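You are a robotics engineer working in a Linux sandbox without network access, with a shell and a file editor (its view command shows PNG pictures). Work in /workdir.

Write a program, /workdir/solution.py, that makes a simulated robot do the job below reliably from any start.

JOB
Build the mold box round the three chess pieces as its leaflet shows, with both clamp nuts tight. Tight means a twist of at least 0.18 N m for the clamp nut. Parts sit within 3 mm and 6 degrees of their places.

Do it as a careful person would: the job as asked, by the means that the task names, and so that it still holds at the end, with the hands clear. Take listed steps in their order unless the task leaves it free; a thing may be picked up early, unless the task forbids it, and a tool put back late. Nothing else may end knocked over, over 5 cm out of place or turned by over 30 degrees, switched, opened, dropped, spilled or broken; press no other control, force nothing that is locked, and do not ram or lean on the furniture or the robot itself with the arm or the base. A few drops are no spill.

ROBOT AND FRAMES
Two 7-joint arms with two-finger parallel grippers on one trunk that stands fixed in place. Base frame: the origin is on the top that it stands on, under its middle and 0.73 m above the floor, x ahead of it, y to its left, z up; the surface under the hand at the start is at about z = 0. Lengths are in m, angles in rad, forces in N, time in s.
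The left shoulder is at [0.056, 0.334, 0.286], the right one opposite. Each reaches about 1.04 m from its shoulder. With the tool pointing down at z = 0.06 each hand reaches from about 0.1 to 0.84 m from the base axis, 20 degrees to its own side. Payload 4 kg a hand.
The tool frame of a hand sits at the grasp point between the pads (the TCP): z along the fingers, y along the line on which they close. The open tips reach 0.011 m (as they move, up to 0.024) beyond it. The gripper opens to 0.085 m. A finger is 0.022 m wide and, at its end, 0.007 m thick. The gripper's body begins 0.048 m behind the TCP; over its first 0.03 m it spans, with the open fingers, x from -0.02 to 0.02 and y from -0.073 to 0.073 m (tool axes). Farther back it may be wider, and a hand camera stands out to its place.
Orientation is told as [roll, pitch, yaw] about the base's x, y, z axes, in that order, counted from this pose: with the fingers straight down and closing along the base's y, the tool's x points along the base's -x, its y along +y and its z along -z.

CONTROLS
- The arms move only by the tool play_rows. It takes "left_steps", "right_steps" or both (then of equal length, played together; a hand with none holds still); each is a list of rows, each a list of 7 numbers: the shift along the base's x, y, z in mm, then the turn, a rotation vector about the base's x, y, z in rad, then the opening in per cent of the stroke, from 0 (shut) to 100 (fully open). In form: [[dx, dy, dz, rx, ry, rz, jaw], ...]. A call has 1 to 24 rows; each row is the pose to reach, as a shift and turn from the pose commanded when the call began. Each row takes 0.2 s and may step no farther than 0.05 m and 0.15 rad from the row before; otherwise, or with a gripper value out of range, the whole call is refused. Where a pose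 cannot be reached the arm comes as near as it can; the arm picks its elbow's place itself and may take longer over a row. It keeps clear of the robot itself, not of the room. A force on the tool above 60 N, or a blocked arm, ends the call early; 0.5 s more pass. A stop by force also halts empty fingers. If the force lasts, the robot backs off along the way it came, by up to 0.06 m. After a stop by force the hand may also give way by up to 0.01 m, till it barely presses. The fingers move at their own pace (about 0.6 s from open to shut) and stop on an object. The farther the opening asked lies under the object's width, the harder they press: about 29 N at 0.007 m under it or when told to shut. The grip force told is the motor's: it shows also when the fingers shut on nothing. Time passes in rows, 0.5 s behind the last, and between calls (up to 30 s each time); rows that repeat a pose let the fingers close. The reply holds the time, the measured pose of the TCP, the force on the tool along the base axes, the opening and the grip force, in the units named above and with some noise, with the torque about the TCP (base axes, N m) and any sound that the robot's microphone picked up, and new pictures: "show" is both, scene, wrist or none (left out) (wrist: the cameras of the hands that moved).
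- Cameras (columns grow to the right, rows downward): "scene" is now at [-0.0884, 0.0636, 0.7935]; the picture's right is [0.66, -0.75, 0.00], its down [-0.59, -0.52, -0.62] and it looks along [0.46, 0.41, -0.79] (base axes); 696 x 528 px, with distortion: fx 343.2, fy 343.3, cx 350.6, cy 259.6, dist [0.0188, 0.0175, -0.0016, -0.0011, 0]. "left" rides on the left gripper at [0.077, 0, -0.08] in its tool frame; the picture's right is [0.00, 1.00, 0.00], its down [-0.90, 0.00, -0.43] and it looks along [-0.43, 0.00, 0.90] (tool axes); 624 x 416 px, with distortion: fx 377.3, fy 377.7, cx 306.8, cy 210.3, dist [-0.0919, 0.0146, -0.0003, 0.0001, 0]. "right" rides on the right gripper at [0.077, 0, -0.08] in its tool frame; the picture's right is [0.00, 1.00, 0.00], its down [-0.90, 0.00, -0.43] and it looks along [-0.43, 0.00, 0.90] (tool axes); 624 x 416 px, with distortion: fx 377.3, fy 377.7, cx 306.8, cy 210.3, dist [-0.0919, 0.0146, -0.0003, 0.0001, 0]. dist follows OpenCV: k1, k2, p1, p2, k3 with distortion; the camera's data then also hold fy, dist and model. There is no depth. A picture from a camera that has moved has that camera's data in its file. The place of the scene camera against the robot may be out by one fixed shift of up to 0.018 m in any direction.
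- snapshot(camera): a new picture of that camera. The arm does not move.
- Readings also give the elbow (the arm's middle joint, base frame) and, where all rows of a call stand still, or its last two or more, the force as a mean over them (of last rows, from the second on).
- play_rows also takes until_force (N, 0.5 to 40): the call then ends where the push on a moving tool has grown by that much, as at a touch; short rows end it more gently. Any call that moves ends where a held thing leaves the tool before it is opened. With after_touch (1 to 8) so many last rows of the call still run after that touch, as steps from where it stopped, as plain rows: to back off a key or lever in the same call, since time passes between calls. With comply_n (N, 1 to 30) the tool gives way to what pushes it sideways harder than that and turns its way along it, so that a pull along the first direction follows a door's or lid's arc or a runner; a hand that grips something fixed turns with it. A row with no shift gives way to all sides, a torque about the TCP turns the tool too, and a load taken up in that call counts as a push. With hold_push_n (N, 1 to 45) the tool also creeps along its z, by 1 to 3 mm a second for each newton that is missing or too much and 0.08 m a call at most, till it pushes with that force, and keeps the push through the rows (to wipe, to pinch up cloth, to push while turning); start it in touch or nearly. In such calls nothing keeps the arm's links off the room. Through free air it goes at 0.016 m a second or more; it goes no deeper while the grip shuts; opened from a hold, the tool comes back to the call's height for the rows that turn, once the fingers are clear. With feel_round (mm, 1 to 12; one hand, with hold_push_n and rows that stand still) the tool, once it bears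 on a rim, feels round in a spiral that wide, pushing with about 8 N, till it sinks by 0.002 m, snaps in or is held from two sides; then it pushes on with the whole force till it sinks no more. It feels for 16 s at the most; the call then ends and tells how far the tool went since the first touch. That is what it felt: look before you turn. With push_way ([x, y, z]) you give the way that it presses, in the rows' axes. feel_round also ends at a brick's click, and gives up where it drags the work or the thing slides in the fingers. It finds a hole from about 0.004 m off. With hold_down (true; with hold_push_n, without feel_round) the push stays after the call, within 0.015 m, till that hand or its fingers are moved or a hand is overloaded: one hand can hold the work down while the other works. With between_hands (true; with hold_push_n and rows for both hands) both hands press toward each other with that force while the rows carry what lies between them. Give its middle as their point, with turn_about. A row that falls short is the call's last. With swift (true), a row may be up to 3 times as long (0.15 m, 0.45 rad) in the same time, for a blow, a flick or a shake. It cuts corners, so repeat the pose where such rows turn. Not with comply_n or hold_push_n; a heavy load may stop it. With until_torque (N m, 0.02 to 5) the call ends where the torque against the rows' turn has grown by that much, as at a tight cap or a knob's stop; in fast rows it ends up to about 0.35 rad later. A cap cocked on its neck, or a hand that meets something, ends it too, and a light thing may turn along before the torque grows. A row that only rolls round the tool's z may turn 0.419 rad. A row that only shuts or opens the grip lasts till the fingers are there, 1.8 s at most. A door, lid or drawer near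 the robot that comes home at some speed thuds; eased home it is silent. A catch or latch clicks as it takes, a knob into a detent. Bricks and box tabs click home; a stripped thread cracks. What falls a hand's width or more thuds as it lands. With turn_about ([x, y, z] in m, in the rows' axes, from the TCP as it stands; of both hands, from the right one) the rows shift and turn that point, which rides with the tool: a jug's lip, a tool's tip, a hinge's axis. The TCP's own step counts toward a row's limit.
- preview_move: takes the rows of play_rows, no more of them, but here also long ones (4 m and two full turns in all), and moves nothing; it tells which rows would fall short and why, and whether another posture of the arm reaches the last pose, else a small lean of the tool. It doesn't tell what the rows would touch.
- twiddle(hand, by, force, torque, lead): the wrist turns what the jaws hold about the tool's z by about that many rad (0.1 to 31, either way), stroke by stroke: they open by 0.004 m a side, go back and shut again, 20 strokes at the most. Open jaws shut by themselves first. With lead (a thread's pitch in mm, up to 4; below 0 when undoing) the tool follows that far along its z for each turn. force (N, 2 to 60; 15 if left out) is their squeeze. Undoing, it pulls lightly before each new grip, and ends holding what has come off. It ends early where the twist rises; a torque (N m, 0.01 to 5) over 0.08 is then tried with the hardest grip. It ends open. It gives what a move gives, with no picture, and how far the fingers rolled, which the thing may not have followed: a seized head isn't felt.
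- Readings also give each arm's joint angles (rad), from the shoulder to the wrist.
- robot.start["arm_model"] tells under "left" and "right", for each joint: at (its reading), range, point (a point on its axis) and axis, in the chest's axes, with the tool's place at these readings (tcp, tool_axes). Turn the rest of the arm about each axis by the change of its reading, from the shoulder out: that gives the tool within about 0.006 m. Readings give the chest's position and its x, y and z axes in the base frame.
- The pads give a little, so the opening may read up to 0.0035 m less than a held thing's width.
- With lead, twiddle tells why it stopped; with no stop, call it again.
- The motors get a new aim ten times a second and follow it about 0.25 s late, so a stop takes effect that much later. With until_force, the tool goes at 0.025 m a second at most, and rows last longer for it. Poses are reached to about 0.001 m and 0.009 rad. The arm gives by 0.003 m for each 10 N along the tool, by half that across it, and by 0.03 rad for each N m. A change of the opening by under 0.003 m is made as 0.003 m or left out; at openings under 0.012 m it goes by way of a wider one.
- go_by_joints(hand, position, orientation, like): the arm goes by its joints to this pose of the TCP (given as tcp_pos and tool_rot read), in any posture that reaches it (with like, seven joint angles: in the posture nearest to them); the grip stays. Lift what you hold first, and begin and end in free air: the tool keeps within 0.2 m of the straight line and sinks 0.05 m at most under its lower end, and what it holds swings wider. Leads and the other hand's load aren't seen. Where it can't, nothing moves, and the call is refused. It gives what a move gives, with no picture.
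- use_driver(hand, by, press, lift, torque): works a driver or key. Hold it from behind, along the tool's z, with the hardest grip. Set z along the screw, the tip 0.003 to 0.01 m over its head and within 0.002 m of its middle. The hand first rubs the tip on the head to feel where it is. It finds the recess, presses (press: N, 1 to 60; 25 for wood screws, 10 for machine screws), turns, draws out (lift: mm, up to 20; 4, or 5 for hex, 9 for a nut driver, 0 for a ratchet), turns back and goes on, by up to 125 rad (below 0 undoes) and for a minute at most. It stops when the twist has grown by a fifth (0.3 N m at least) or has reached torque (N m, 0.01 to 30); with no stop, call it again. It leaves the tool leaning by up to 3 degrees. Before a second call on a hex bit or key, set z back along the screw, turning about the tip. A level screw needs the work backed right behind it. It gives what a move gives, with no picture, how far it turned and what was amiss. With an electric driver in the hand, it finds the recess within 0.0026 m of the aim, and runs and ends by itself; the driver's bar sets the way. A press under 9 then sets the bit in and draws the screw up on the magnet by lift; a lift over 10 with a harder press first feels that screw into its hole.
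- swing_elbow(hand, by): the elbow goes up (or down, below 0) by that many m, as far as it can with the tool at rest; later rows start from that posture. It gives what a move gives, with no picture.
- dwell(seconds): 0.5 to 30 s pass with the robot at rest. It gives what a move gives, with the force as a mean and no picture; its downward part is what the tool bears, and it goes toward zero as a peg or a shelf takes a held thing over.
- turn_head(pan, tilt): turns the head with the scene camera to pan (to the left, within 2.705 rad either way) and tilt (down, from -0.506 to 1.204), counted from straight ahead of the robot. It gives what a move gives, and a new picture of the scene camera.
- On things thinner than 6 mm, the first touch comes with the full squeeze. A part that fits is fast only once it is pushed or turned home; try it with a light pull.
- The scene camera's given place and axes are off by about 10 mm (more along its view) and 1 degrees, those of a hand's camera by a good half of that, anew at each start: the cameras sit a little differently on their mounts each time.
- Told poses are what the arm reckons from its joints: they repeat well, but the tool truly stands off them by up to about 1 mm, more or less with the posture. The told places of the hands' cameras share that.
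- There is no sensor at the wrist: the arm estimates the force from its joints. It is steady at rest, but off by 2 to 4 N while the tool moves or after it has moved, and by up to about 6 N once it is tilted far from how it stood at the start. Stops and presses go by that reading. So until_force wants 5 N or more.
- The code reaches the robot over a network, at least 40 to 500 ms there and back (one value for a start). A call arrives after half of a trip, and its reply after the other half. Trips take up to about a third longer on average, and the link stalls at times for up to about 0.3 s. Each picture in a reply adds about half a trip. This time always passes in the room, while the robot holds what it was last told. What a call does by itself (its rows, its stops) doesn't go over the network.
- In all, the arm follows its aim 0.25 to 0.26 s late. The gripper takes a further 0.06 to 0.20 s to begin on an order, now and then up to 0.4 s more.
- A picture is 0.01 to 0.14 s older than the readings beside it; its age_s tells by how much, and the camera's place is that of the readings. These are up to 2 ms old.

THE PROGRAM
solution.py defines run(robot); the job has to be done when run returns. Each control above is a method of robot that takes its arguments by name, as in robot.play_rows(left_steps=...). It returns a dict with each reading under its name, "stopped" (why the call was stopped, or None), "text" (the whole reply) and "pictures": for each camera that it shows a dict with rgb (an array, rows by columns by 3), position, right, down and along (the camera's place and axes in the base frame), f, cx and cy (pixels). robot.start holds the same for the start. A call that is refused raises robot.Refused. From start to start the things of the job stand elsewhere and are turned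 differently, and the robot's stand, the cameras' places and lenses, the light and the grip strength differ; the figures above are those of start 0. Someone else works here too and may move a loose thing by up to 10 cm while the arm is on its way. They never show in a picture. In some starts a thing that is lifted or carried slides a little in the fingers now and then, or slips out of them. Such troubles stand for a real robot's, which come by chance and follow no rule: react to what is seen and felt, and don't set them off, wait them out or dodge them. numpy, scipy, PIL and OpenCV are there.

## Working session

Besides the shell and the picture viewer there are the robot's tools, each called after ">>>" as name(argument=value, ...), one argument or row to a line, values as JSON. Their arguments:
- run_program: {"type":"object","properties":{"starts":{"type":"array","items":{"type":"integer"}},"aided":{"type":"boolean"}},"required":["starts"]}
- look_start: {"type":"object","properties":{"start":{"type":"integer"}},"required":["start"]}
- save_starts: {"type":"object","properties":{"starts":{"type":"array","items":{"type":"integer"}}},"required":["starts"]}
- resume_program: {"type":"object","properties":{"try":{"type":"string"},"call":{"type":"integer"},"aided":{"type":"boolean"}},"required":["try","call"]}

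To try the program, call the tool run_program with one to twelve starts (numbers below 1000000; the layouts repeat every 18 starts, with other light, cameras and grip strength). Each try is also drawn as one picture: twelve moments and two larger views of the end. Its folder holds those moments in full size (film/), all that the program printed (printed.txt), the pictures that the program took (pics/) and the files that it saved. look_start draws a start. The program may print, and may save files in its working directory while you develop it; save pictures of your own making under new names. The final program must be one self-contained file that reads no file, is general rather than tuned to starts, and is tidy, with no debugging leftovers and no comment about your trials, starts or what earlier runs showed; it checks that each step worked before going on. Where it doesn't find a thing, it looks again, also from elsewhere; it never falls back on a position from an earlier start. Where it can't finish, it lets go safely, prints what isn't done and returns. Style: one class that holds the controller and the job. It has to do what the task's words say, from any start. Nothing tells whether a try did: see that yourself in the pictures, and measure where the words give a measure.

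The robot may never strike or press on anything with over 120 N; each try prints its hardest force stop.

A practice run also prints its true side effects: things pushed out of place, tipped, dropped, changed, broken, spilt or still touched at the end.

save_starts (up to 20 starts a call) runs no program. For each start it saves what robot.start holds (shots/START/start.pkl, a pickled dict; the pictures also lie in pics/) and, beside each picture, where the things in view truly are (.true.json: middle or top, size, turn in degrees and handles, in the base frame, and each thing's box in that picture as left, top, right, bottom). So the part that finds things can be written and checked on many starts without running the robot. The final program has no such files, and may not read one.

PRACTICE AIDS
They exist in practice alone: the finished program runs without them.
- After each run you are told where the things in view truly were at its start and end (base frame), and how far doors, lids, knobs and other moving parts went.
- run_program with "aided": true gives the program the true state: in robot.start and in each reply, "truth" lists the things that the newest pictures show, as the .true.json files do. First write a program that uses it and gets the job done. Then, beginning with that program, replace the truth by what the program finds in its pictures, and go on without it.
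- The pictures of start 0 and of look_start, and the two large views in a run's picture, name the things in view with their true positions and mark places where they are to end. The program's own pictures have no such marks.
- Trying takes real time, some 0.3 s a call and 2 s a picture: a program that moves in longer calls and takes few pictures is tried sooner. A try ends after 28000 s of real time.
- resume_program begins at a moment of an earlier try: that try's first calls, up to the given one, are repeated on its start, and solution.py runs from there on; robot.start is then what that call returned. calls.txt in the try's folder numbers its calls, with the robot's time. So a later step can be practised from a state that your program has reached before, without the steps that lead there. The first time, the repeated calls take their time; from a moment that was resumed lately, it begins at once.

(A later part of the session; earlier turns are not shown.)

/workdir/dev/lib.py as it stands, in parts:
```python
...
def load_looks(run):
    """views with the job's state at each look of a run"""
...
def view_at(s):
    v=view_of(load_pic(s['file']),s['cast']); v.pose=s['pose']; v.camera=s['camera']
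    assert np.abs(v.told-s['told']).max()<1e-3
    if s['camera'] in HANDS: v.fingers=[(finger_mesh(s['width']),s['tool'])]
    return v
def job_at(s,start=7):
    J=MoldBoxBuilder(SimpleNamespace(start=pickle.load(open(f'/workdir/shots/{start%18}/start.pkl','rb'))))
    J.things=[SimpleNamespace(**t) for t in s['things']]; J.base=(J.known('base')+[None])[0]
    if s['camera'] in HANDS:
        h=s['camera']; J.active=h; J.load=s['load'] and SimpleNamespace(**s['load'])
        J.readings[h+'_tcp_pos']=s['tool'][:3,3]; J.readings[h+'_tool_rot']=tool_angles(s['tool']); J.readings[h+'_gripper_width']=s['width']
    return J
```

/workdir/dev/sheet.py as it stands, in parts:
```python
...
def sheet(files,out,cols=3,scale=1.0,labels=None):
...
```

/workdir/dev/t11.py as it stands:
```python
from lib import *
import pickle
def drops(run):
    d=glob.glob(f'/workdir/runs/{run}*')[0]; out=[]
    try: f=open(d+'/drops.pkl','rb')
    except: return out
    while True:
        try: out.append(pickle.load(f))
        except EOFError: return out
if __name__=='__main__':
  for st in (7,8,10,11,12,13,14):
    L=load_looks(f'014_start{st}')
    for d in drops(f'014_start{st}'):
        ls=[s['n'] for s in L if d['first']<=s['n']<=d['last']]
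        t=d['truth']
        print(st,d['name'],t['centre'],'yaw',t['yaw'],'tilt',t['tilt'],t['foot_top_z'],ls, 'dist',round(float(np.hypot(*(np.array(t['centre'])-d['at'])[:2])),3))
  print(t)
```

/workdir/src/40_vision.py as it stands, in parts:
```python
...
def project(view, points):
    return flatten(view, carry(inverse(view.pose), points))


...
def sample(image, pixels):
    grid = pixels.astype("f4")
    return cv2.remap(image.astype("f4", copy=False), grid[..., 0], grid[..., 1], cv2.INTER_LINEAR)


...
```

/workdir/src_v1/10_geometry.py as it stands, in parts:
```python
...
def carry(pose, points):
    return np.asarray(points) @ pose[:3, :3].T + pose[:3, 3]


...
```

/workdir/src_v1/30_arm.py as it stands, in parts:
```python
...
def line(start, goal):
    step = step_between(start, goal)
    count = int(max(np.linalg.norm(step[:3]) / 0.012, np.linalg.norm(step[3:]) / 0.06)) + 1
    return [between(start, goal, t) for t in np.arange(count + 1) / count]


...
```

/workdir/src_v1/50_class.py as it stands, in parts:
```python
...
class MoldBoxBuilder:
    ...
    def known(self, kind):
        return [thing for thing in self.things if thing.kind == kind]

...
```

```bash
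cd /workdir; grep -h "twiddle\|^\[.*\]       \[" runs/012_start6/printed.txt | cut -c1-260 | head -60
```

```text
[306 t723 c68] twiddle left 4.75 0.12 (2.194428355351053, False) ] | chest axes: [[1.0, 0.0, 0.0], [0.0, 1.0, 0.0], [0.0, 0.0, 1.0]] | head pan, tilt: [-0.75, 0.998] | fingers rolled: 13.788 | strokes: 5 [360.1 -13.2 117.3] [179.6  -0.4  97. ]
[307 t723 c68]       [(' base', array([ 0.8, -0.8, 49. ]), -88.0, 0), ('frame', array([ 0.8, -0.8, 82. ]), -88.0, 0), ('p nut', array([-153.2, -230.6,    7. ]), -155.0, 0), ('p nut', array([102.8,  -0. ,  97. ]), -73.0, 0)]
[348 t887 c90] twiddle right 4.75 0.12 (2.3333706206702773, False) ] | chest axes: [[1.0, 0.0, 0.0], [0.0, 1.0, 0.0], [0.0, 0.0, 1.0]] | head pan, tilt: [-0.75, 0.998] | fingers rolled: 14.661 | strokes: 6 [354.3 191.1 116.7] [-180.     0.8 -120.3]
[349 t887 c90]       [(' base', array([-1.3,  1. , 49. ]), -88.0, 0), ('frame', array([-1.3,  1. , 82. ]), -88.0, 0), ('p nut', array([-103.4,    0.7,   97. ]), 119.0, 0), ('p nut', array([100.7,   1.4,  97. ]), -73.0, 0)]
[356 t958 c94] twiddle right 2 0.12 (1.999941014892757, False) ] | chest axes: [[1.0, 0.0, 0.0], [0.0, 1.0, 0.0], [0.0, 0.0, 1.0]] | head pan, tilt: [-0.75, 0.998] | fingers rolled: 12.566 | strokes: 5 [354.4 190.7 113.1] [179.8  -0.7 -73.2]
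[357 t958 c94]       [(' base', array([-0.3,  1.8, 49. ]), -88.0, 0), ('frame', array([-0.4,  0.8, 82. ]), -88.0, 0), ('p nut', array([-102.4,    1.4,   95. ]), 119.0, 0), ('p nut', array([101.7,   1.2,  97. ]), -73.0, 0)]
[358 t1017 c94] twiddle right 2 0.12 (1.999941014892757, False) ] | chest axes: [[1.0, 0.0, 0.0], [0.0, 1.0, 0.0], [0.0, 0.0, 1.0]] | head pan, tilt: [-0.75, 0.998] | fingers rolled: 12.566 | strokes: 5 [354.6 191.7 110.6] [179.5  -0.5 -74. ]
[359 t1017 c94]       [(' base', array([-0.3,  1.8, 49. ]), -88.0, 0), ('frame', array([-1.4,  0.8, 83. ]), -88.0, 1), ('p nut', array([-102.4,    1.4,   93. ]), 120.0, 0), ('p nut', array([101.7,   2.2,  97. ]), -73.0, 0)]
[360 t1017 c94]    stopped twiddle the twist at the wrist rose to the torque asked for [0.3547, 0.1911, 0.1101] [0.6, 2.1, -0.2] 0.0389
[360 t1042 c94] twiddle right 2 0.12 (0.24716762662171346, True) 1.0]] | head pan, tilt: [-0.75, 0.998] | fingers rolled: 1.553 | strokes: 3 | stopped: the twist at the wrist rose to the torque asked for [354.7 191.1 110.1] [-179.7    0.8   74.3]
[361 t1042 c95]       [(' base', array([-0.3,  1.8, 49. ]), -88.0, 0), ('frame', array([-1.3,  1.8, 83. ]), -88.0, 1), ('p nut', array([-102.4,    1.4,   92. ]), 28.0, 0), ('p nut', array([101.7,   2.2,  97. ]), -73.0, 0)]
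[362 t1052 c95] twiddle right -0.4 0.12 (0.399956371989933, False) ] | chest axes: [[1.0, 0.0, 0.0], [0.0, 1.0, 0.0], [0.0, 0.0, 1.0]] | head pan, tilt: [-0.75, 0.998] | fingers rolled: -2.513 | strokes: 2 [354.9 191.5 110.2] [-179.7   -0.8 -141.8]
[363 t1052 c95]       [(' base', array([-0.3,  1.8, 49. ]), -88.0, 0), ('frame', array([-1.4,  0.8, 82. ]), -88.0, 0), ('p nut', array([-102.4,    1.4,   93. ]), 172.0, 0), ('p nut', array([101.7,   2.2,  97. ]), -73.0, 0)]
[370 t1116 c99] twiddle right 2 0.3 (1.999941014892757, False) ] | chest axes: [[1.0, 0.0, 0.0], [0.0, 1.0, 0.0], [0.0, 0.0, 1.0]] | head pan, tilt: [-0.75, 0.998] | fingers rolled: 12.566 | strokes: 5 [360.5 -12.9 112.1] [179.7  -1.  -43.5]
[371 t1116 c99]       [(' base', array([-0.5,  0.6, 49. ]), -88.0, 0), ('frame', array([-1.6, -0.3, 82. ]), -88.0, 0), ('p nut', array([-102.6,    0.5,   93. ]), 172.0, 0), ('p nut', array([101.5,  -0.3,  95. ]), -74.0, 0)]
[372 t1176 c100] twiddle right 2 0.3 (1.8333057894755425, False) ] | chest axes: [[1.0, 0.0, 0.0], [0.0, 1.0, 0.0], [0.0, 0.0, 1.0]] | head pan, tilt: [-0.75, 0.998] | fingers rolled: 11.519 | strokes: 7 [360.1 -12.8 110.7] [-179.4   -0.1 -163.8]
[373 t1176 c100]       [(' base', array([-0.6, -0.4, 49. ]), -88.0, 0), ('frame', array([-0.6, -0.4, 82. ]), -89.0, 0), ('p nut', array([-102.6,   -0.5,   93. ]), 171.0, 0), ('p nut', array([101.5,  -0.3,  93. ]), 28.0, 0)]
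[374 t1249 c100] twiddle right 2 0.3 (0.8944507801764519, False) 58] | chest axes: [[1.0, 0.0, 0.0], [0.0, 1.0, 0.0], [0.0, 0.0, 1.0]] | head pan, tilt: [-0.75, 0.998] | fingers rolled: 5.62 | strokes: 7 [360.4 -13.6 109.8] [-179.7    0.1   36.9]
[375 t1249 c100]       [(' base', array([-0.6, -0.4, 49. ]), -88.0, 0), ('frame', array([-1.6, -0.3, 82. ]), -89.0, 0), ('p nut', array([-102.6,    0.5,   93. ]), 172.0, 0), ('p nut', array([101.5,  -0.3,  93. ]), 23.0, 0)]
[376 t1249 c100]    stopped twiddle the twist at the wrist rose to the torque asked for [0.3601, -0.0133, 0.1098] [0.2, 0.8, -1.0] 0.0389
[376 t1289 c100] twiddle right 2 0.3 (0.5888732894400128, True) , 1.0]] | head pan, tilt: [-0.75, 0.998] | fingers rolled: 3.7 | strokes: 5 | stopped: the twist at the wrist rose to the torque asked for [360.1 -13.3 109.8] [179.9  -0.2 -19.9]
[377 t1289 c100]       [(' base', array([-0.6, -0.4, 49. ]), -88.0, 0), ('frame', array([-0.6, -0.4, 82. ]), -89.0, 0), ('p nut', array([-102.6,    0.5,   93. ]), 172.0, 0), ('p nut', array([101.5,  -0.3,  93. ]), 23.0, 0)]
[383 t1375 c105] twiddle right 2 0.3 (1.411067725452744, False) 8] | chest axes: [[1.0, 0.0, 0.0], [0.0, 1.0, 0.0], [0.0, 0.0, 1.0]] | head pan, tilt: [-0.75, 0.998] | fingers rolled: 8.866 | strokes: 8 [355.4 190.4 113.5] [180.    0.1 -10. ]
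[384 t1375 c105]       [(' base', array([-0.8,  1. , 49. ]), -89.0, 0), ('frame', array([-0.8,  1. , 82. ]), -89.0, 0), ('p nut', array([-102.9,    1.6,   93. ]), 172.0, 0), ('p nut', array([101.2,   1.4,  93. ]), 23.0, 0)]
[385 t1440 c105] twiddle right 2 0.3 (0.9972648734138162, False) 8] | chest axes: [[1.0, 0.0, 0.0], [0.0, 1.0, 0.0], [0.0, 0.0, 1.0]] | head pan, tilt: [-0.75, 0.998] | fingers rolled: 6.266 | strokes: 7 [355.  190.6 112.6] [180.   -0.2 -13.4]
[386 t1440 c105]       [(' base', array([-0.8,  2. , 49. ]), -89.0, 0), ('frame', array([-0.8,  1. , 82. ]), -89.0, 0), ('p nut', array([-102.9,    1.6,   93. ]), 172.0, 0), ('p nut', array([101.2,   1.4,  93. ]), 23.0, 0)]
[387 t1440 c105]    stopped twiddle the twist at the wrist rose to the torque asked for [0.355, 0.1904, 0.1123] [0.2, 2.4, 0.6] 0.0389
[387 t1454 c105] twiddle right 2 0.3 (0.08610282421271538, True) 1.0]] | head pan, tilt: [-0.75, 0.998] | fingers rolled: 0.541 | strokes: 2 | stopped: the twist at the wrist rose to the torque asked for [355.  190.4 112.3] [-179.9    0.   -45.8]
[388 t1454 c105]       [(' base', array([-0.8,  1. , 49. ]), -89.0, 0), ('frame', array([-0.8,  1. , 82. ]), -89.0, 0), ('p nut', array([-102.9,    1.6,   93. ]), 172.0, 0), ('p nut', array([101.2,   1.4,  93. ]), 23.0, 0)]
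[394 t1466 c110]    stopped twiddle the twist at the wrist rose to the torque asked for [0.3591, -0.0139, 0.1152] [0.4, 1.0, 0.1] 0.0389
[394 t1515 c110] twiddle right 2 0.3 (0.8139183789719527, True) 1.0]] | head pan, tilt: [-0.75, 0.998] | fingers rolled: 5.114 | strokes: 5 | stopped: the twist at the wrist rose to the torque asked for [359.1 -13.9 115.2] [-179.8   -0.3   -6.2]
[395 t1515 c110]       [(' base', array([ 0.4,  0.3, 49. ]), -89.0, 0), ('frame', array([-0.6,  0.3, 82. ]), -89.0, 0), ('p nut', array([-101.6,    0.5,   93. ]), 171.0, 0), ('p nut', array([102.4,   1.2,  93. ]), 28.0, 0)]
[401 t1528 c115]    stopped twiddle the twist at the wrist rose to the torque asked for [0.3539, 0.1898, 0.1141] [1.4, 1.8, -0.6] 0.0389
[401 t1574 c115] twiddle right 2 0.3 (0.32499439379365025, True) 1.0]] | head pan, tilt: [-0.75, 0.998] | fingers rolled: 2.042 | strokes: 6 | stopped: the twist at the wrist rose to the torque asked for [353.9 189.8 114.1] [-179.5    0.2   -3. ]
[402 t1574 c115]       [(' base', array([-0.6,  1.3, 49. ]), -88.0, 0), ('frame', array([-1.6,  1.4, 82. ]), -89.0, 0), ('p nut', array([-102.7,    0.3,   93. ]), 172.0, 0), ('p nut', array([101.4,   2.3,  93. ]), 28.0, 0)]
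[408 t1586 c120]    stopped twiddle the twist at the wrist rose to the torque asked for [0.3586, -0.0135, 0.1145] [-1.3, 0.5, 1.1] 0.0389
[408 t1623 c120] twiddle right 2 0.3 (0.8306296479966019, True) 1.0]] | head pan, tilt: [-0.75, 0.998] | fingers rolled: 5.219 | strokes: 4 | stopped: the twist at the wrist rose to the torque asked for [358.6 -13.5 114.5] [-179.7    0.3 -104.7]
[409 t1623 c120]       [(' base', array([-0.7,  1.1, 49. ]), -89.0, 0), ('frame', array([-0.7,  0.1, 82. ]), -89.0, 0), ('p nut', array([-102.7,    0.6,   93. ]), 171.0, 0), ('p nut', array([101.3,   0.6,  93. ]), 23.0, 0)]
[415 t1636 c125]    stopped twiddle the twist at the wrist rose to the torque asked for [0.3538, 0.1896, 0.1151] [0.3, 1.0, 1.3] 0.0389
[415 t1662 c125] twiddle right 2 0.3 (0.2361859355483727, True) 1.0]] | head pan, tilt: [-0.75, 0.998] | fingers rolled: 1.484 | strokes: 3 | stopped: the twist at the wrist rose to the torque asked for [353.8 189.6 115.1] [-179.9   -0.1   43.6]
[416 t1662 c125]       [(' base', array([-0.4,  1.3, 49. ]), -89.0, 0), ('frame', array([-0.4,  0.3, 82. ]), -89.0, 0), ('p nut', array([-102.4,    0.1,   93. ]), 171.0, 0), ('p nut', array([101.6,   1.6,  93. ]), 23.0, 0)]
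[424 t1678 c130]    stopped twiddle the twist at the wrist rose to the torque asked for [0.3579, -0.0142, 0.1145] [0.1, 0.8, 0.6] 0.0389
[424 t1689 c130] twiddle right 2 0.12 (0.0, True) , 1.0]] | head pan, tilt: [-0.75, 0.998] | fingers rolled: 0.0 | strokes: 2 | stopped: the twist at the wrist rose to the torque asked for [357.9 -14.2 114.5] [-179.8    0.2    1.4]
[425 t1689 c130]       [(' base', array([-0.5,  1.6, 49. ]), -89.0, 0), ('frame', array([-0.6,  0.6, 82. ]), -89.0, 0), ('p nut', array([-102.6,    0.5,   93. ]), 171.0, 0), ('p nut', array([101.5,   1.7,  93. ]), 23.0, 0)]
[426 t1689 c130]    stopped twiddle the twist at the wrist rose to the torque asked for [0.3583, -0.0146, 0.1147] [0.0, 1.6, 0.2] 0.0389
[426 t1702 c130] twiddle right -0.4 0.12 (0.002705634032562221, True) .0]] | head pan, tilt: [-0.75, 0.998] | fingers rolled: -0.017 | strokes: 2 | stopped: the twist at the wrist rose to the torque asked for [358.3 -14.6 114.7] [-179.9    0.1   10.4]
[427 t1702 c130]       [(' base', array([-0.5,  1.6, 49. ]), -89.0, 0), ('frame', array([-0.6,  0.6, 82. ]), -89.0, 0), ('p nut', array([-102.6,    0.5,   93. ]), 171.0, 0), ('p nut', array([101.5,   1.7,  93. ]), 23.0, 0)]
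[433 t1714 c136]    stopped twiddle the twist at the wrist rose to the torque asked for [0.3538, 0.1888, 0.1143] [1.6, 1.6, 0.7] 0.0389
[433 t1750 c136] twiddle right 2 0.3 (0.3693986229162891, True) 1.0]] | head pan, tilt: [-0.75, 0.998] | fingers rolled: 2.321 | strokes: 5 | stopped: the twist at the wrist rose to the torque asked for [353.8 188.8 114.3] [-179.8    0.1   43.8]
[434 t1750 c136]       [(' base', array([-1.1,  2. , 49. ]), -89.0, 0), ('frame', array([-1.1,  1. , 82. ]), -89.0, 0), ('p nut', array([-103.1,    0.8,   93. ]), 171.0, 0), ('p nut', array([101. ,   2.2,  93. ]), 23.0, 0)]
[440 t1763 c141]    stopped twiddle the twist at the wrist rose to the torque asked for [0.358, -0.0145, 0.1148] [0.6, 2.6, 1.7] 0.0389
[440 t1777 c141] twiddle right 2 0.3 (0.10551972726992662, True) 1.0]] | head pan, tilt: [-0.75, 0.998] | fingers rolled: 0.663 | strokes: 2 | stopped: the twist at the wrist rose to the torque asked for [358.  -14.5 114.8] [180.   -0.1  74.9]
[441 t1777 c141]       [(' base', array([-1.4,  0.3, 49. ]), -89.0, 0), ('frame', array([-1.4,  0.3, 82. ]), -89.0, 0), ('p nut', array([-103.4,    1. ,   93. ]), 171.0, 0), ('p nut', array([100.6,   0.6,  93. ]), 23.0, 0)]
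[447 t1790 c146]    stopped twiddle the twist at the wrist rose to the torque asked for [0.3542, 0.1885, 0.1138] [0.9, 1.9, 0.3] 0.0389
[447 t1878 c146] twiddle right 2 0.3 (1.2083043279536694, True) .0]] | head pan, tilt: [-0.75, 0.998] | fingers rolled: 7.592 | strokes: 10 | stopped: the twist at the wrist rose to the torque asked for [354.2 188.5 113.8] [180.   -0.4  40.2]
[448 t1878 c146]       [(' base', array([-1.9,  1.5, 49. ]), -89.0, 0), ('frame', array([-2. ,  0.5, 82. ]), -89.0, 0), ('p nut', array([-103. ,    2.1,   93. ]), 171.0, 0), ('p nut', array([100.1,   0.9,  93. ]), 22.0, 0)]
[454 t1890 c151]    stopped twiddle the twist at the wrist rose to the torque asked for [0.358, -0.0159, 0.1144] [0.1, 2.5, -0.9] 0.0395
[454 t1902 c151] twiddle right 2 0.3 (0.030557749073643906, True) 1.0]] | head pan, tilt: [-0.75, 0.998] | fingers rolled: 0.192 | strokes: 2 | stopped: the twist at the wrist rose to the torque asked for [358.  -15.9 114.4] [-179.9    0.2   50.2]
[455 t1902 c151]       [(' base', array([-0.7,  0.8, 49. ]), -89.0, 0), ('frame', array([-0.7,  0.8, 82. ]), -89.0, 0), ('p nut', array([-102.7,   -0.3,   93. ]), 171.0, 0), ('p nut', array([101.3,   1.8,  93. ]), 23.0, 0)]
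```

```bash
cd /workdir/dev; cat > t22.py <<'E'
from t16 import *
L=load_looks('014_start7'); ims=[]
for n in (136,237,241):
    s=[s for s in L if s['n']==n][0]; v=view_at(s); J=job_at(s,7); R=J.known('rack')[0].pose
    xs,ys=np.meshgrid(np.arange(-75,75,0.15)/1000,np.arange(-78,0,0.15)/1000)
    P=carry(R,np.dstack([xs,ys,0*xs+0.016])); im=np.clip(sample(v.rgb,project(v,P))[...,::-1],0,255).astype('u1')
    for y in (-63,-57,-23,-17): cv2.line(im,(0,int((y+78)/.15)),(60,int((y+78)/.15)),(255,0,0),1)
    for x in (-63,63,-31,31): cv2.line(im,(int((x+75)/.15),240),(int((x+75)/.15),270),(255,0,0),1)
    ims.append(im)
sheet(ims[:2],'/workdir/v/drops.jpg',2,0.8)
E
python3 t22.py
```

```text
(no output)
```

View /workdir/v/drops.jpg

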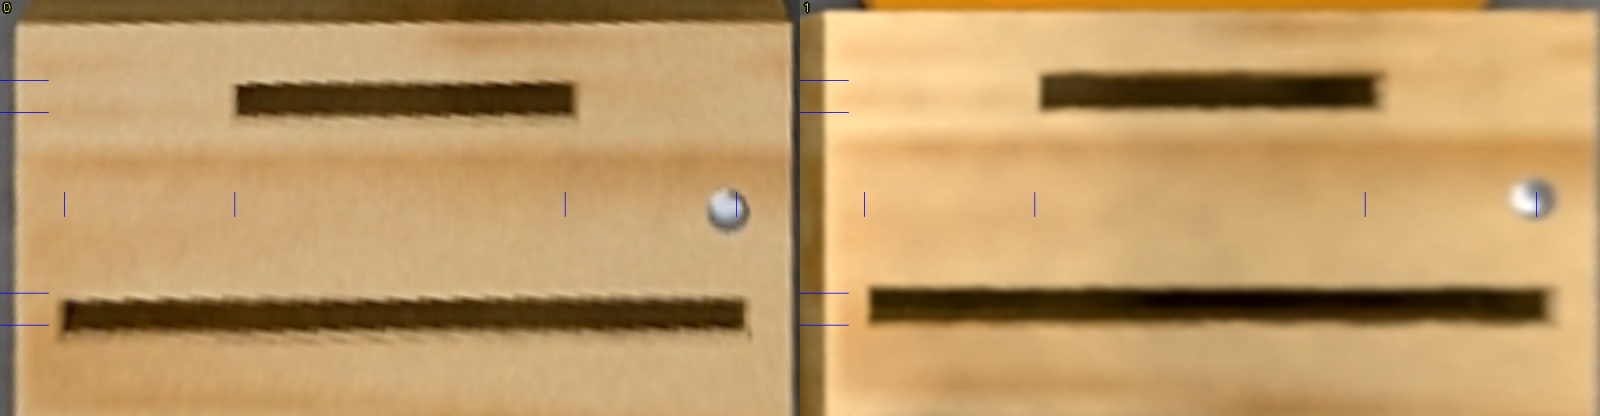

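```bash
cd /workdir; wc -l src/*.py src_v1/*.py dev/*.py; cat dev/build.sh; cat src/00_head.py src/10_geometry.py
```

```text
    16 src/00_head.py
   131 src/10_geometry.py
   178 src/20_models.py
   186 src/30_arm.py
   381 src/40_vision.py
   806 src/50_class.py
    16 src_v1/00_head.py
   131 src_v1/10_geometry.py
   150 src_v1/20_models.py
   186 src_v1/30_arm.py
   382 src_v1/40_vision.py
   806 src_v1/50_class.py
   127 dev/ba.py
    30 dev/colours.py
    41 dev/drops.py
    44 dev/fall.py
    35 dev/fitbase.py
    51 dev/fitparts.py
    17 dev/fitrack.py
   107 dev/hook.py
    15 dev/keep.py
    14 dev/lay.py
    45 dev/lib.py
    40 dev/lib0.py
    38 dev/nut1.py
    19 dev/rectpieces.py
     6 dev/resume.py
    15 dev/sheet.py
    22 dev/stat.py
    31 dev/t1.py
    18 dev/t10.py
    17 dev/t11.py
    11 dev/t12.py
    12 dev/t13.py
    19 dev/t14.py
    19 dev/t15.py
    20 dev/t16.py
    21 dev/t17.py
     9 dev/t18.py
    24 dev/t19.py
     5 dev/t2.py
    28 dev/t20.py
    18 dev/t21.py
    10 dev/t22.py
    17 dev/t3.py
    20 dev/t4.py
    11 dev/t5.py
     9 dev/t6.py
    36 dev/t7.py
    26 dev/t8.py
    17 dev/t9.py
   119 dev/vis0.py
  4552 total
#!/bin/bash
cd /workdir; cat src/*.py > solution.py; for h in "$@"; do cat dev/$h >> solution.py; done; python3 -c "import ast;ast.parse(open('solution.py').read())"
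"""Builds the mold box round the three chess pieces.

The order is the leaflet's: chess pieces, corner posts, walls, top frame, clamp nuts.
Parts are found by their colour and measured by fitting their outlines in the pictures
of the hand cameras, which are first calibrated on the mold base. Each part is looked at
before it is taken, again in the hand over its seat, and once more after it is let go.
"""
from itertools import product
from types import SimpleNamespace

import cv2
import numpy as np
from scipy.optimize import least_squares
from scipy.spatial import Delaunay
from scipy.spatial.transform import Rotation


# ----------------------------------------------------------------------------
# Poses (4 x 4 matrices) and meshes
# ----------------------------------------------------------------------------

UP = np.array([0.0, 0.0, 1.0])
TOOL_DOWN = np.diag([-1.0, 1.0, -1.0])


def pose_of(position=(0, 0, 0), rotation=None):
    pose = np.eye(4)
    pose[:3, 3] = position
    if rotation is not None:
        pose[:3, :3] = rotation
    return pose


def turn(vector):
    return cv2.Rodrigues(np.asarray(vector, float))[0]


def turn_vector(rotation):
    return Rotation.from_matrix(rotation).as_rotvec()


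def flat_pose(x, y, z=0.0, yaw=0.0):
    return pose_of((x, y, z), turn((0, 0, yaw)))


def nudge(six):
    """The pose of a shift (three numbers) and a turn (three more)."""
    return pose_of(six[:3], turn(six[3:]))


def shifted(pose, shift):
    return pose_of(pose[:3, 3] + shift, pose[:3, :3])


def inverse(pose):
    return pose_of(-pose[:3, :3].T @ pose[:3, 3], pose[:3, :3].T)


def carry(pose, points):
    return np.asarray(points) @ pose[:3, :3].T + pose[:3, 3]


def yaw_of(pose):
    return np.arctan2(pose[1, 0], pose[0, 0])


def tilt_of(pose):
    return np.arccos(np.clip(pose[2, 2], -1, 1))


def apart(a, b):
    """Level distance between two poses."""
    return np.hypot(*(a[:2, 3] - b[:2, 3]))


def rectangle(half_x, half_y, x=0.0, y=0.0):
    return np.array([[-1, -1], [1, -1], [1, 1], [-1, 1]]) * [half_x, half_y] + [x, y]


def circle(radius, x=0.0, y=0.0, sides=32):
    angle = np.arange(sides) * 2 * np.pi / sides
    radius = radius * (1 + np.pi ** 2 / (3 * sides ** 2))
    return radius * np.c_[np.cos(angle), np.sin(angle)] + [x, y]


def solid(shell, *holes, colour):
    """A closed mesh in m from rings (z, anticlockwise polygon) in mm, listed bottom up."""
    points, faces, ends = [], [], ([], [])
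    for k, rings in enumerate((shell,) + holes):
        n, first = len(rings[0][1]), len(points)
        for z, polygon in rings:
            points += [(x, y, z) for x, y in polygon]
        for low in range(first, len(points) - n, n):
            for i in range(n):
                a, b = low + i, low + (i + 1) % n
                pair = [(a, b, b + n), (a, b + n, a + n)]
                faces += [face[::-1] for face in pair] if k else pair
        ends[0].append(np.arange(first, first + n))
        ends[1].append(np.arange(len(points) - n, len(points)))
    points = np.array(points, float)
    for loops, order in zip(ends, (-1, 1)):
        index = np.concatenate(loops)
        for face in index[Delaunay(points[index, :2]).simplices]:
            middle = tuple(points[face, :2].mean(0))
            inside = sum(cv2.pointPolygonTest(points[loop, :2].astype("f4"), middle, False) > 0
                         for loop in loops)
            if inside == 1:
                faces.append(tuple(face[::order]))
    return mesh_of(points / 1000, np.array(faces), np.full(len(faces), colour))


def block(half_x, half_y, low, high, x=0.0, y=0.0, *, colour):
    polygon = rectangle(half_x, half_y, x, y)
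    return solid([(low, polygon), (high, polygon)], colour=colour)


def turned(profile, x=0.0, y=0.0, sides=32):
    """The rings of a lathe profile of (z, radius)."""
    return [(z, circle(radius, x, y, sides)) for z, radius in profile]


def mesh_of(points, faces, colours):
    owner = {(face[i], face[(i + 1) % 3]): k for k, face in enumerate(faces) for i in range(3)}
    edges = [(a, b, k, owner[b, a]) for (a, b), k in owner.items() if a < b and (b, a) in owner]
    return SimpleNamespace(points=points, faces=faces, colours=colours, edges=np.array(edges))


def joined(*meshes):
    firsts = np.cumsum([(0, 0)] + [(len(mesh.points), len(mesh.faces)) for mesh in meshes], axis=0)
    return SimpleNamespace(points=np.vstack([mesh.points for mesh in meshes]),
                           faces=np.vstack([mesh.faces + first[0] for mesh, first in zip(meshes, firsts)]),
                           edges=np.vstack([mesh.edges + first.repeat(2) for mesh, first in zip(meshes, firsts)]),
                           colours=np.concatenate([mesh.colours for mesh in meshes]))


def moved(mesh, pose):
    return SimpleNamespace(**{**vars(mesh), "points": carry(pose, mesh.points)})


def surface_points(mesh, spacing=0.003):
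    points = []
    for a, b, c in mesh.points[mesh.faces]:
        steps = int(np.linalg.norm([b - a, c - a, c - b], axis=1).max() / spacing) + 1
        u, v = np.array(np.triu_indices(steps + 1))[:, :, None] / steps
        points.append(a + u * (b - a) + (1 - v) * (c - a))
    points = np.vstack(points)
    return points[np.unique(np.round(points / spacing), axis=0, return_index=True)[1]]
```

```bash
cd /workdir; cat src/20_models.py
```

```text
# ----------------------------------------------------------------------------
# The kit. Shapes are given in mm, with the origin in the middle of the underside.
# ----------------------------------------------------------------------------

BLUE, WHITE, PURPLE, GREEN, IVORY, YELLOW, ORANGE, WOOD, SHINY, STEEL, BLACK, PAPER = range(12)

SOCKET_FLOOR, POCKET_FLOOR, BASE_TOP, WALL_TOP, FRAME_TOP, THREAD_TOP, STUD_TOP = 8, 11, 16, 78, 86, 92, 97
SOCKET_X, SOCKET_Y, STUD_X = 68, 36, 102
POCKETS = {"rook": (-39, 18.4), "bishop": (2, 15.9), "pawn": (39, 13.4)}
CORNERS = ((-1, -1), (1, -1), (1, 1), (-1, 1))
RACK_SLOTS = (("short wall", -60), ("long wall", -20), ("short wall", 20), ("long wall", 60))
RACK_FLOOR, RACK_TOP = 4, 16


def base_mesh():
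    holes, floors = [], []
    for a, b in CORNERS:
        at = (a * SOCKET_X, b * SOCKET_Y)
        holes.append([(z, rectangle(half, half, *at))
                      for z, half in ((0, 10.25), (BASE_TOP - 2, 10.25), (BASE_TOP, 11.1))])
        floors.append(block(10.25, 10.25, 1, SOCKET_FLOOR, *at, colour=WHITE))
    for x, radius in POCKETS.values():
        holes.append(turned([(0, radius), (BASE_TOP - 2, radius), (BASE_TOP, radius + 0.85)], x))
        floors.append(solid(turned([(1, radius), (POCKET_FLOOR, radius)], x), colour=WHITE))
    studs = [solid(turned([(BASE_TOP, 3.3), (STUD_TOP, 3.3)], x, sides=8), colour=STEEL)
             for x in (-STUD_X, STUD_X)]
    slab = solid([(z, rectangle(118, 54)) for z in (0, BASE_TOP)], *holes, colour=BLUE)
    return joined(slab, *floors, *studs)


def post_mesh():
    """A post with its grooves toward +x and +y."""
    def section(h, g):
        return np.array([(-h, -h), (h, -h), (h, -g), (5, -g), (5, g), (h, g),
                         (h, h), (g, h), (g, 5), (-g, 5), (-g, h), (-h, h)], float)
    return solid([(0, section(8.7, 4.2)), (2.5, section(10, 3)), (66.5, section(10, 3)),
                  (69, section(8.7, 4.2))], colour=PURPLE)


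def wall_mesh(half):
    rings = ((0, half - 3, 1.7), (3, half, 2.5), (59, half, 2.5), (62, half - 3, 1.7))
    return solid([(z, rectangle(x, y)) for z, x, y in rings], colour=ORANGE)


def frame_mesh():
    bevel = ((0, 1.3), (1.5, 0), (6.5, 0), (8, 1.3))
    window = [(z, rectangle(63.8 + more, 31.8 + more)) for z, more in bevel]
    bores = [turned([(z, 3.35 + more) for z, more in bevel], x, sides=12) for x in (-STUD_X, STUD_X)]
    return solid([(z, rectangle(116, 48)) for z in (0, 8)], window, *bores, colour=GREEN)


def leaflet_mesh(foot):
    """A leaflet that leans back from the x axis toward +y, with a foot of this depth."""
    return solid([(0, rectangle(210, foot / 2, 0, foot / 2)), (265, rectangle(210, 1, 0, 134))], colour=PAPER)


def piece_mesh(*profile):
    return solid(turned(profile, sides=20), colour=IVORY)


def pattern_of(face, half, cell, window=(0, 0)):
    """Points in and round a rectangular face, weighed to tell how well a colour fills just that face."""
    grid = np.dstack(np.meshgrid(*(np.arange(step / 2 - h - 3 * cell[0], h + 3 * cell[0], step)
                                   for h, step in zip(half, cell)))).reshape(-1, 2)
    inside = (np.abs(grid) < half).all(1) & ~(np.abs(grid) < window).all(1)
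    points = carry(face, np.c_[grid, np.zeros(len(grid))] / 1000)
    points[:, 2] = np.maximum(points[:, 2].round(4), 0)
    return SimpleNamespace(points=points, cell=cell[0] / 1000,
                           weights=(inside / inside.sum() - ~inside / (~inside).sum()) / 2)


def hold_of(point, width, deep, corner=(), across=(0, 0, 0)):
    """A place where the pads close on a part, `width` apart, along y as turned by `across`.

    The point lies so `deep` behind the middle of the pads' tips, or so far within a `corner` of the pads.
    """
    bites = [(depth, 0) for depth in deep] + [(depth, side * (11 - depth)) for depth in corner for side in (-1, 1)]
    return SimpleNamespace(point=np.array(point) / 1000, width=width / 1000, bites=np.array(bites) / 1000,
                           across=turn(np.radians(across)))


def kind_of(mesh, holds=(), spins=1, turns=1, flips=False, stances=(), room=18, floor=-np.inf,
            pattern=None, hull=None, face=None, spacing=3):
    """A kind of thing and how it is handled.

    spins: ways round its z that the holds repeat; turns: ways round that it fits its seat;
    flips: whether it fits upside down; stances: turns by which it also stays put on the table;
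    room: extra opening of the fingers; floor: the least height of their tips.
    """
    low, high = mesh.points.min(0), mesh.points.max(0)
    middle = pose_of((low + high) / 2)

    def ways(count):
        return np.array([middle @ nudge([0, 0, 0, 0, over, 0]) @ flat_pose(0, 0, 0, 2 * np.pi * k / count)
                         @ inverse(middle) for over in (0, np.pi)[:1 + flips] for k in range(count)])

    return SimpleNamespace(
        mesh=mesh, cloud=surface_points(hull or mesh, spacing / 1000), colour=mesh.colours[0], pattern=pattern,
        face=face or mesh, middle=middle[:3, 3], half=(high - low) / 2, holds=holds, spins=ways(spins),
        turns=ways(turns), stances=[turn(np.radians(stance)) for stance in ((0, 0, 0), *stances)],
        room=room / 1000, floor=floor / 1000)


def piece_kind(mesh, height, width, **more):
    return kind_of(mesh, [hold_of((0, 0, height), width, [11], [5.5])], ROUND, ROUND, stances=[(0, 100, 0)], **more)


def wall_kind(half, deep, edges):
    """A wall is held by its faces; one that lies flat is taken by two of its edges."""
    holds = [hold_of((0, 0, 54), 5, [deep])] + [hold_of(point, width, [], [3, 1.4], across)
                                                for point, width, across in edges]
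    return kind_of(wall_mesh(half), holds, 2, 2, True, [(90, 0, 0)])


ROUND = 24
ROOK_STEM = ((0, 18), (7, 18), (8, 17), (12, 10.8), (36, 9.5), (36.2, 13.5))
NUT_BORE = ((0, 4), (1.5, 3), (12.5, 3), (14, 4))
LEAFLET_FACE = pose_of((0, 0.067, 0.1325), turn((np.arctan2(265, 134), 0, 0)))
KINDS = {
    "base": kind_of(base_mesh(), spacing=4, pattern=pattern_of(flat_pose(0, 0, BASE_TOP / 1000), (118, 54), (6, 6))),
    "rack": kind_of(block(72, 75.5, 0, RACK_TOP, colour=WOOD), spacing=5,
                    pattern=pattern_of(flat_pose(0, 0, RACK_TOP / 1000), (72, 75), (6, 6))),
    "rest": kind_of(block(112, 48, 0, 12, colour=WOOD), spacing=5),
    "leaflet": kind_of(leaflet_mesh(2), hull=leaflet_mesh(193), spacing=12,
                       pattern=pattern_of(LEAFLET_FACE, (210, 148), (12, 24))),
    "rook": piece_kind(piece_mesh(*ROOK_STEM, (44, 13.5), (47, 12)), 41, 27, face=joined(
        piece_mesh(*ROOK_STEM, (40, 13.5)), solid(turned([(40, 14), (49, 14)]), colour=BLACK))),
    "bishop": piece_kind(piece_mesh((0, 15.5), (7, 15.5), (8, 14.5), (12, 9.6), (33.2, 4.8), (33.4, 8.9),
                                    (35, 8.9), (35.2, 4.5), (40.6, 8.4), (43.6, 8.4), (55, 1.8)), 37, 18),
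    "pawn": piece_kind(piece_mesh((0, 13), (7, 13), (8, 12), (12, 8.4), (27.2, 4.4), (27.4, 8.9), (29, 8.9),
                                  (29.2, 4), (31.8, 6.6), (34.7, 7.8), (38.1, 7.8), (41, 6.6), (43.2, 4.2),
                                  (44.4, 1.4)), 31, 18),
    "post": kind_of(post_mesh(), [hold_of((0, 0, 57), 20, [12], [5.5]), hold_of((0, 0, 40), 20, [], [5.5])], 4,
                    stances=[(0, 90, 0), (0, 180, 0)]),
    "long wall": wall_kind(62.5, 9, [((x, 0, 31), 62, (90, 0, 0)) for x in (0, -25, 25)]),
    "short wall": wall_kind(30.5, 6, [((0, 0, z), 61, (0, 0, 90)) for z in (36, 46)] + [((0, 0, 31), 62, (90, 0, 0))]),
    "frame": kind_of(frame_mesh(), [hold_of((x, 40, 4), 16, [7], [5.5, 3]) for x in (0, -22, 22, -40, 40)], 2, 2,
                     room=16, floor=-5, pattern=pattern_of(flat_pose(0, 0, 0.02), (116, 48), (5, 5), (64, 32))),
    "nut": kind_of(solid(turned([(0, 7), (4, 7), (4.1, 13), (14, 13)], sides=24), turned(NUT_BORE, sides=12),
                         colour=YELLOW),
                   [hold_of((0, 0, 9), 26, [4.5], [5.5, 3])], ROUND, ROUND, stances=[(0, 90, 0), (0, 180, 0)], room=16,
                   face=solid(*(turned([(13.8, radius), (14, radius)], sides=24) for radius in (12.9, 3.8)),
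                              colour=SHINY)),
}
SMALL_PARTS = {PURPLE: ("post",), IVORY: ("rook", "bishop", "pawn", "nut")}


def thing_of(kind, pose):
    """A thing on the table; `seen_from` is the distance of the look that placed it."""
    return SimpleNamespace(kind=kind, pose=pose, seen_from=np.inf, sure=False, failed=[])


def body_of(thing):
    return KINDS[thing.kind].mesh, thing.pose


def middle_of(thing):
    return carry(thing.pose, KINDS[thing.kind].middle)


def seat_of(kind, x, y, z, quarter_turns, mouth, stop=None):
    """A part's place on the base, and how far above that it first meets its guide and stops sliding in."""
    return SimpleNamespace(kind=kind, pose=flat_pose(x / 1000, y / 1000, z / 1000, quarter_turns * np.pi / 2),
                           depth=(mouth - z) / 1000, stop=((stop or z) - z) / 1000, part=None)


def leaflet_steps():
    return [
        [seat_of(kind, x, 0, POCKET_FLOOR, 0, BASE_TOP) for kind, (x, _) in POCKETS.items()],
        [seat_of("post", a * SOCKET_X, b * SOCKET_Y, SOCKET_FLOOR, k, BASE_TOP)
         for k, (a, b) in enumerate(CORNERS)],
        [seat_of("short wall", x, 0, BASE_TOP, 1, WALL_TOP - 1) for x in (-SOCKET_X, SOCKET_X)]
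        + [seat_of("long wall", 0, y, BASE_TOP, 0, WALL_TOP - 1) for y in (-SOCKET_Y, SOCKET_Y)],
        [seat_of("frame", 0, 0, WALL_TOP, 0, STUD_TOP)],
        [seat_of("nut", x, 0, FRAME_TOP, 0, STUD_TOP, THREAD_TOP) for x in (-STUD_X, STUD_X)],
    ]
```

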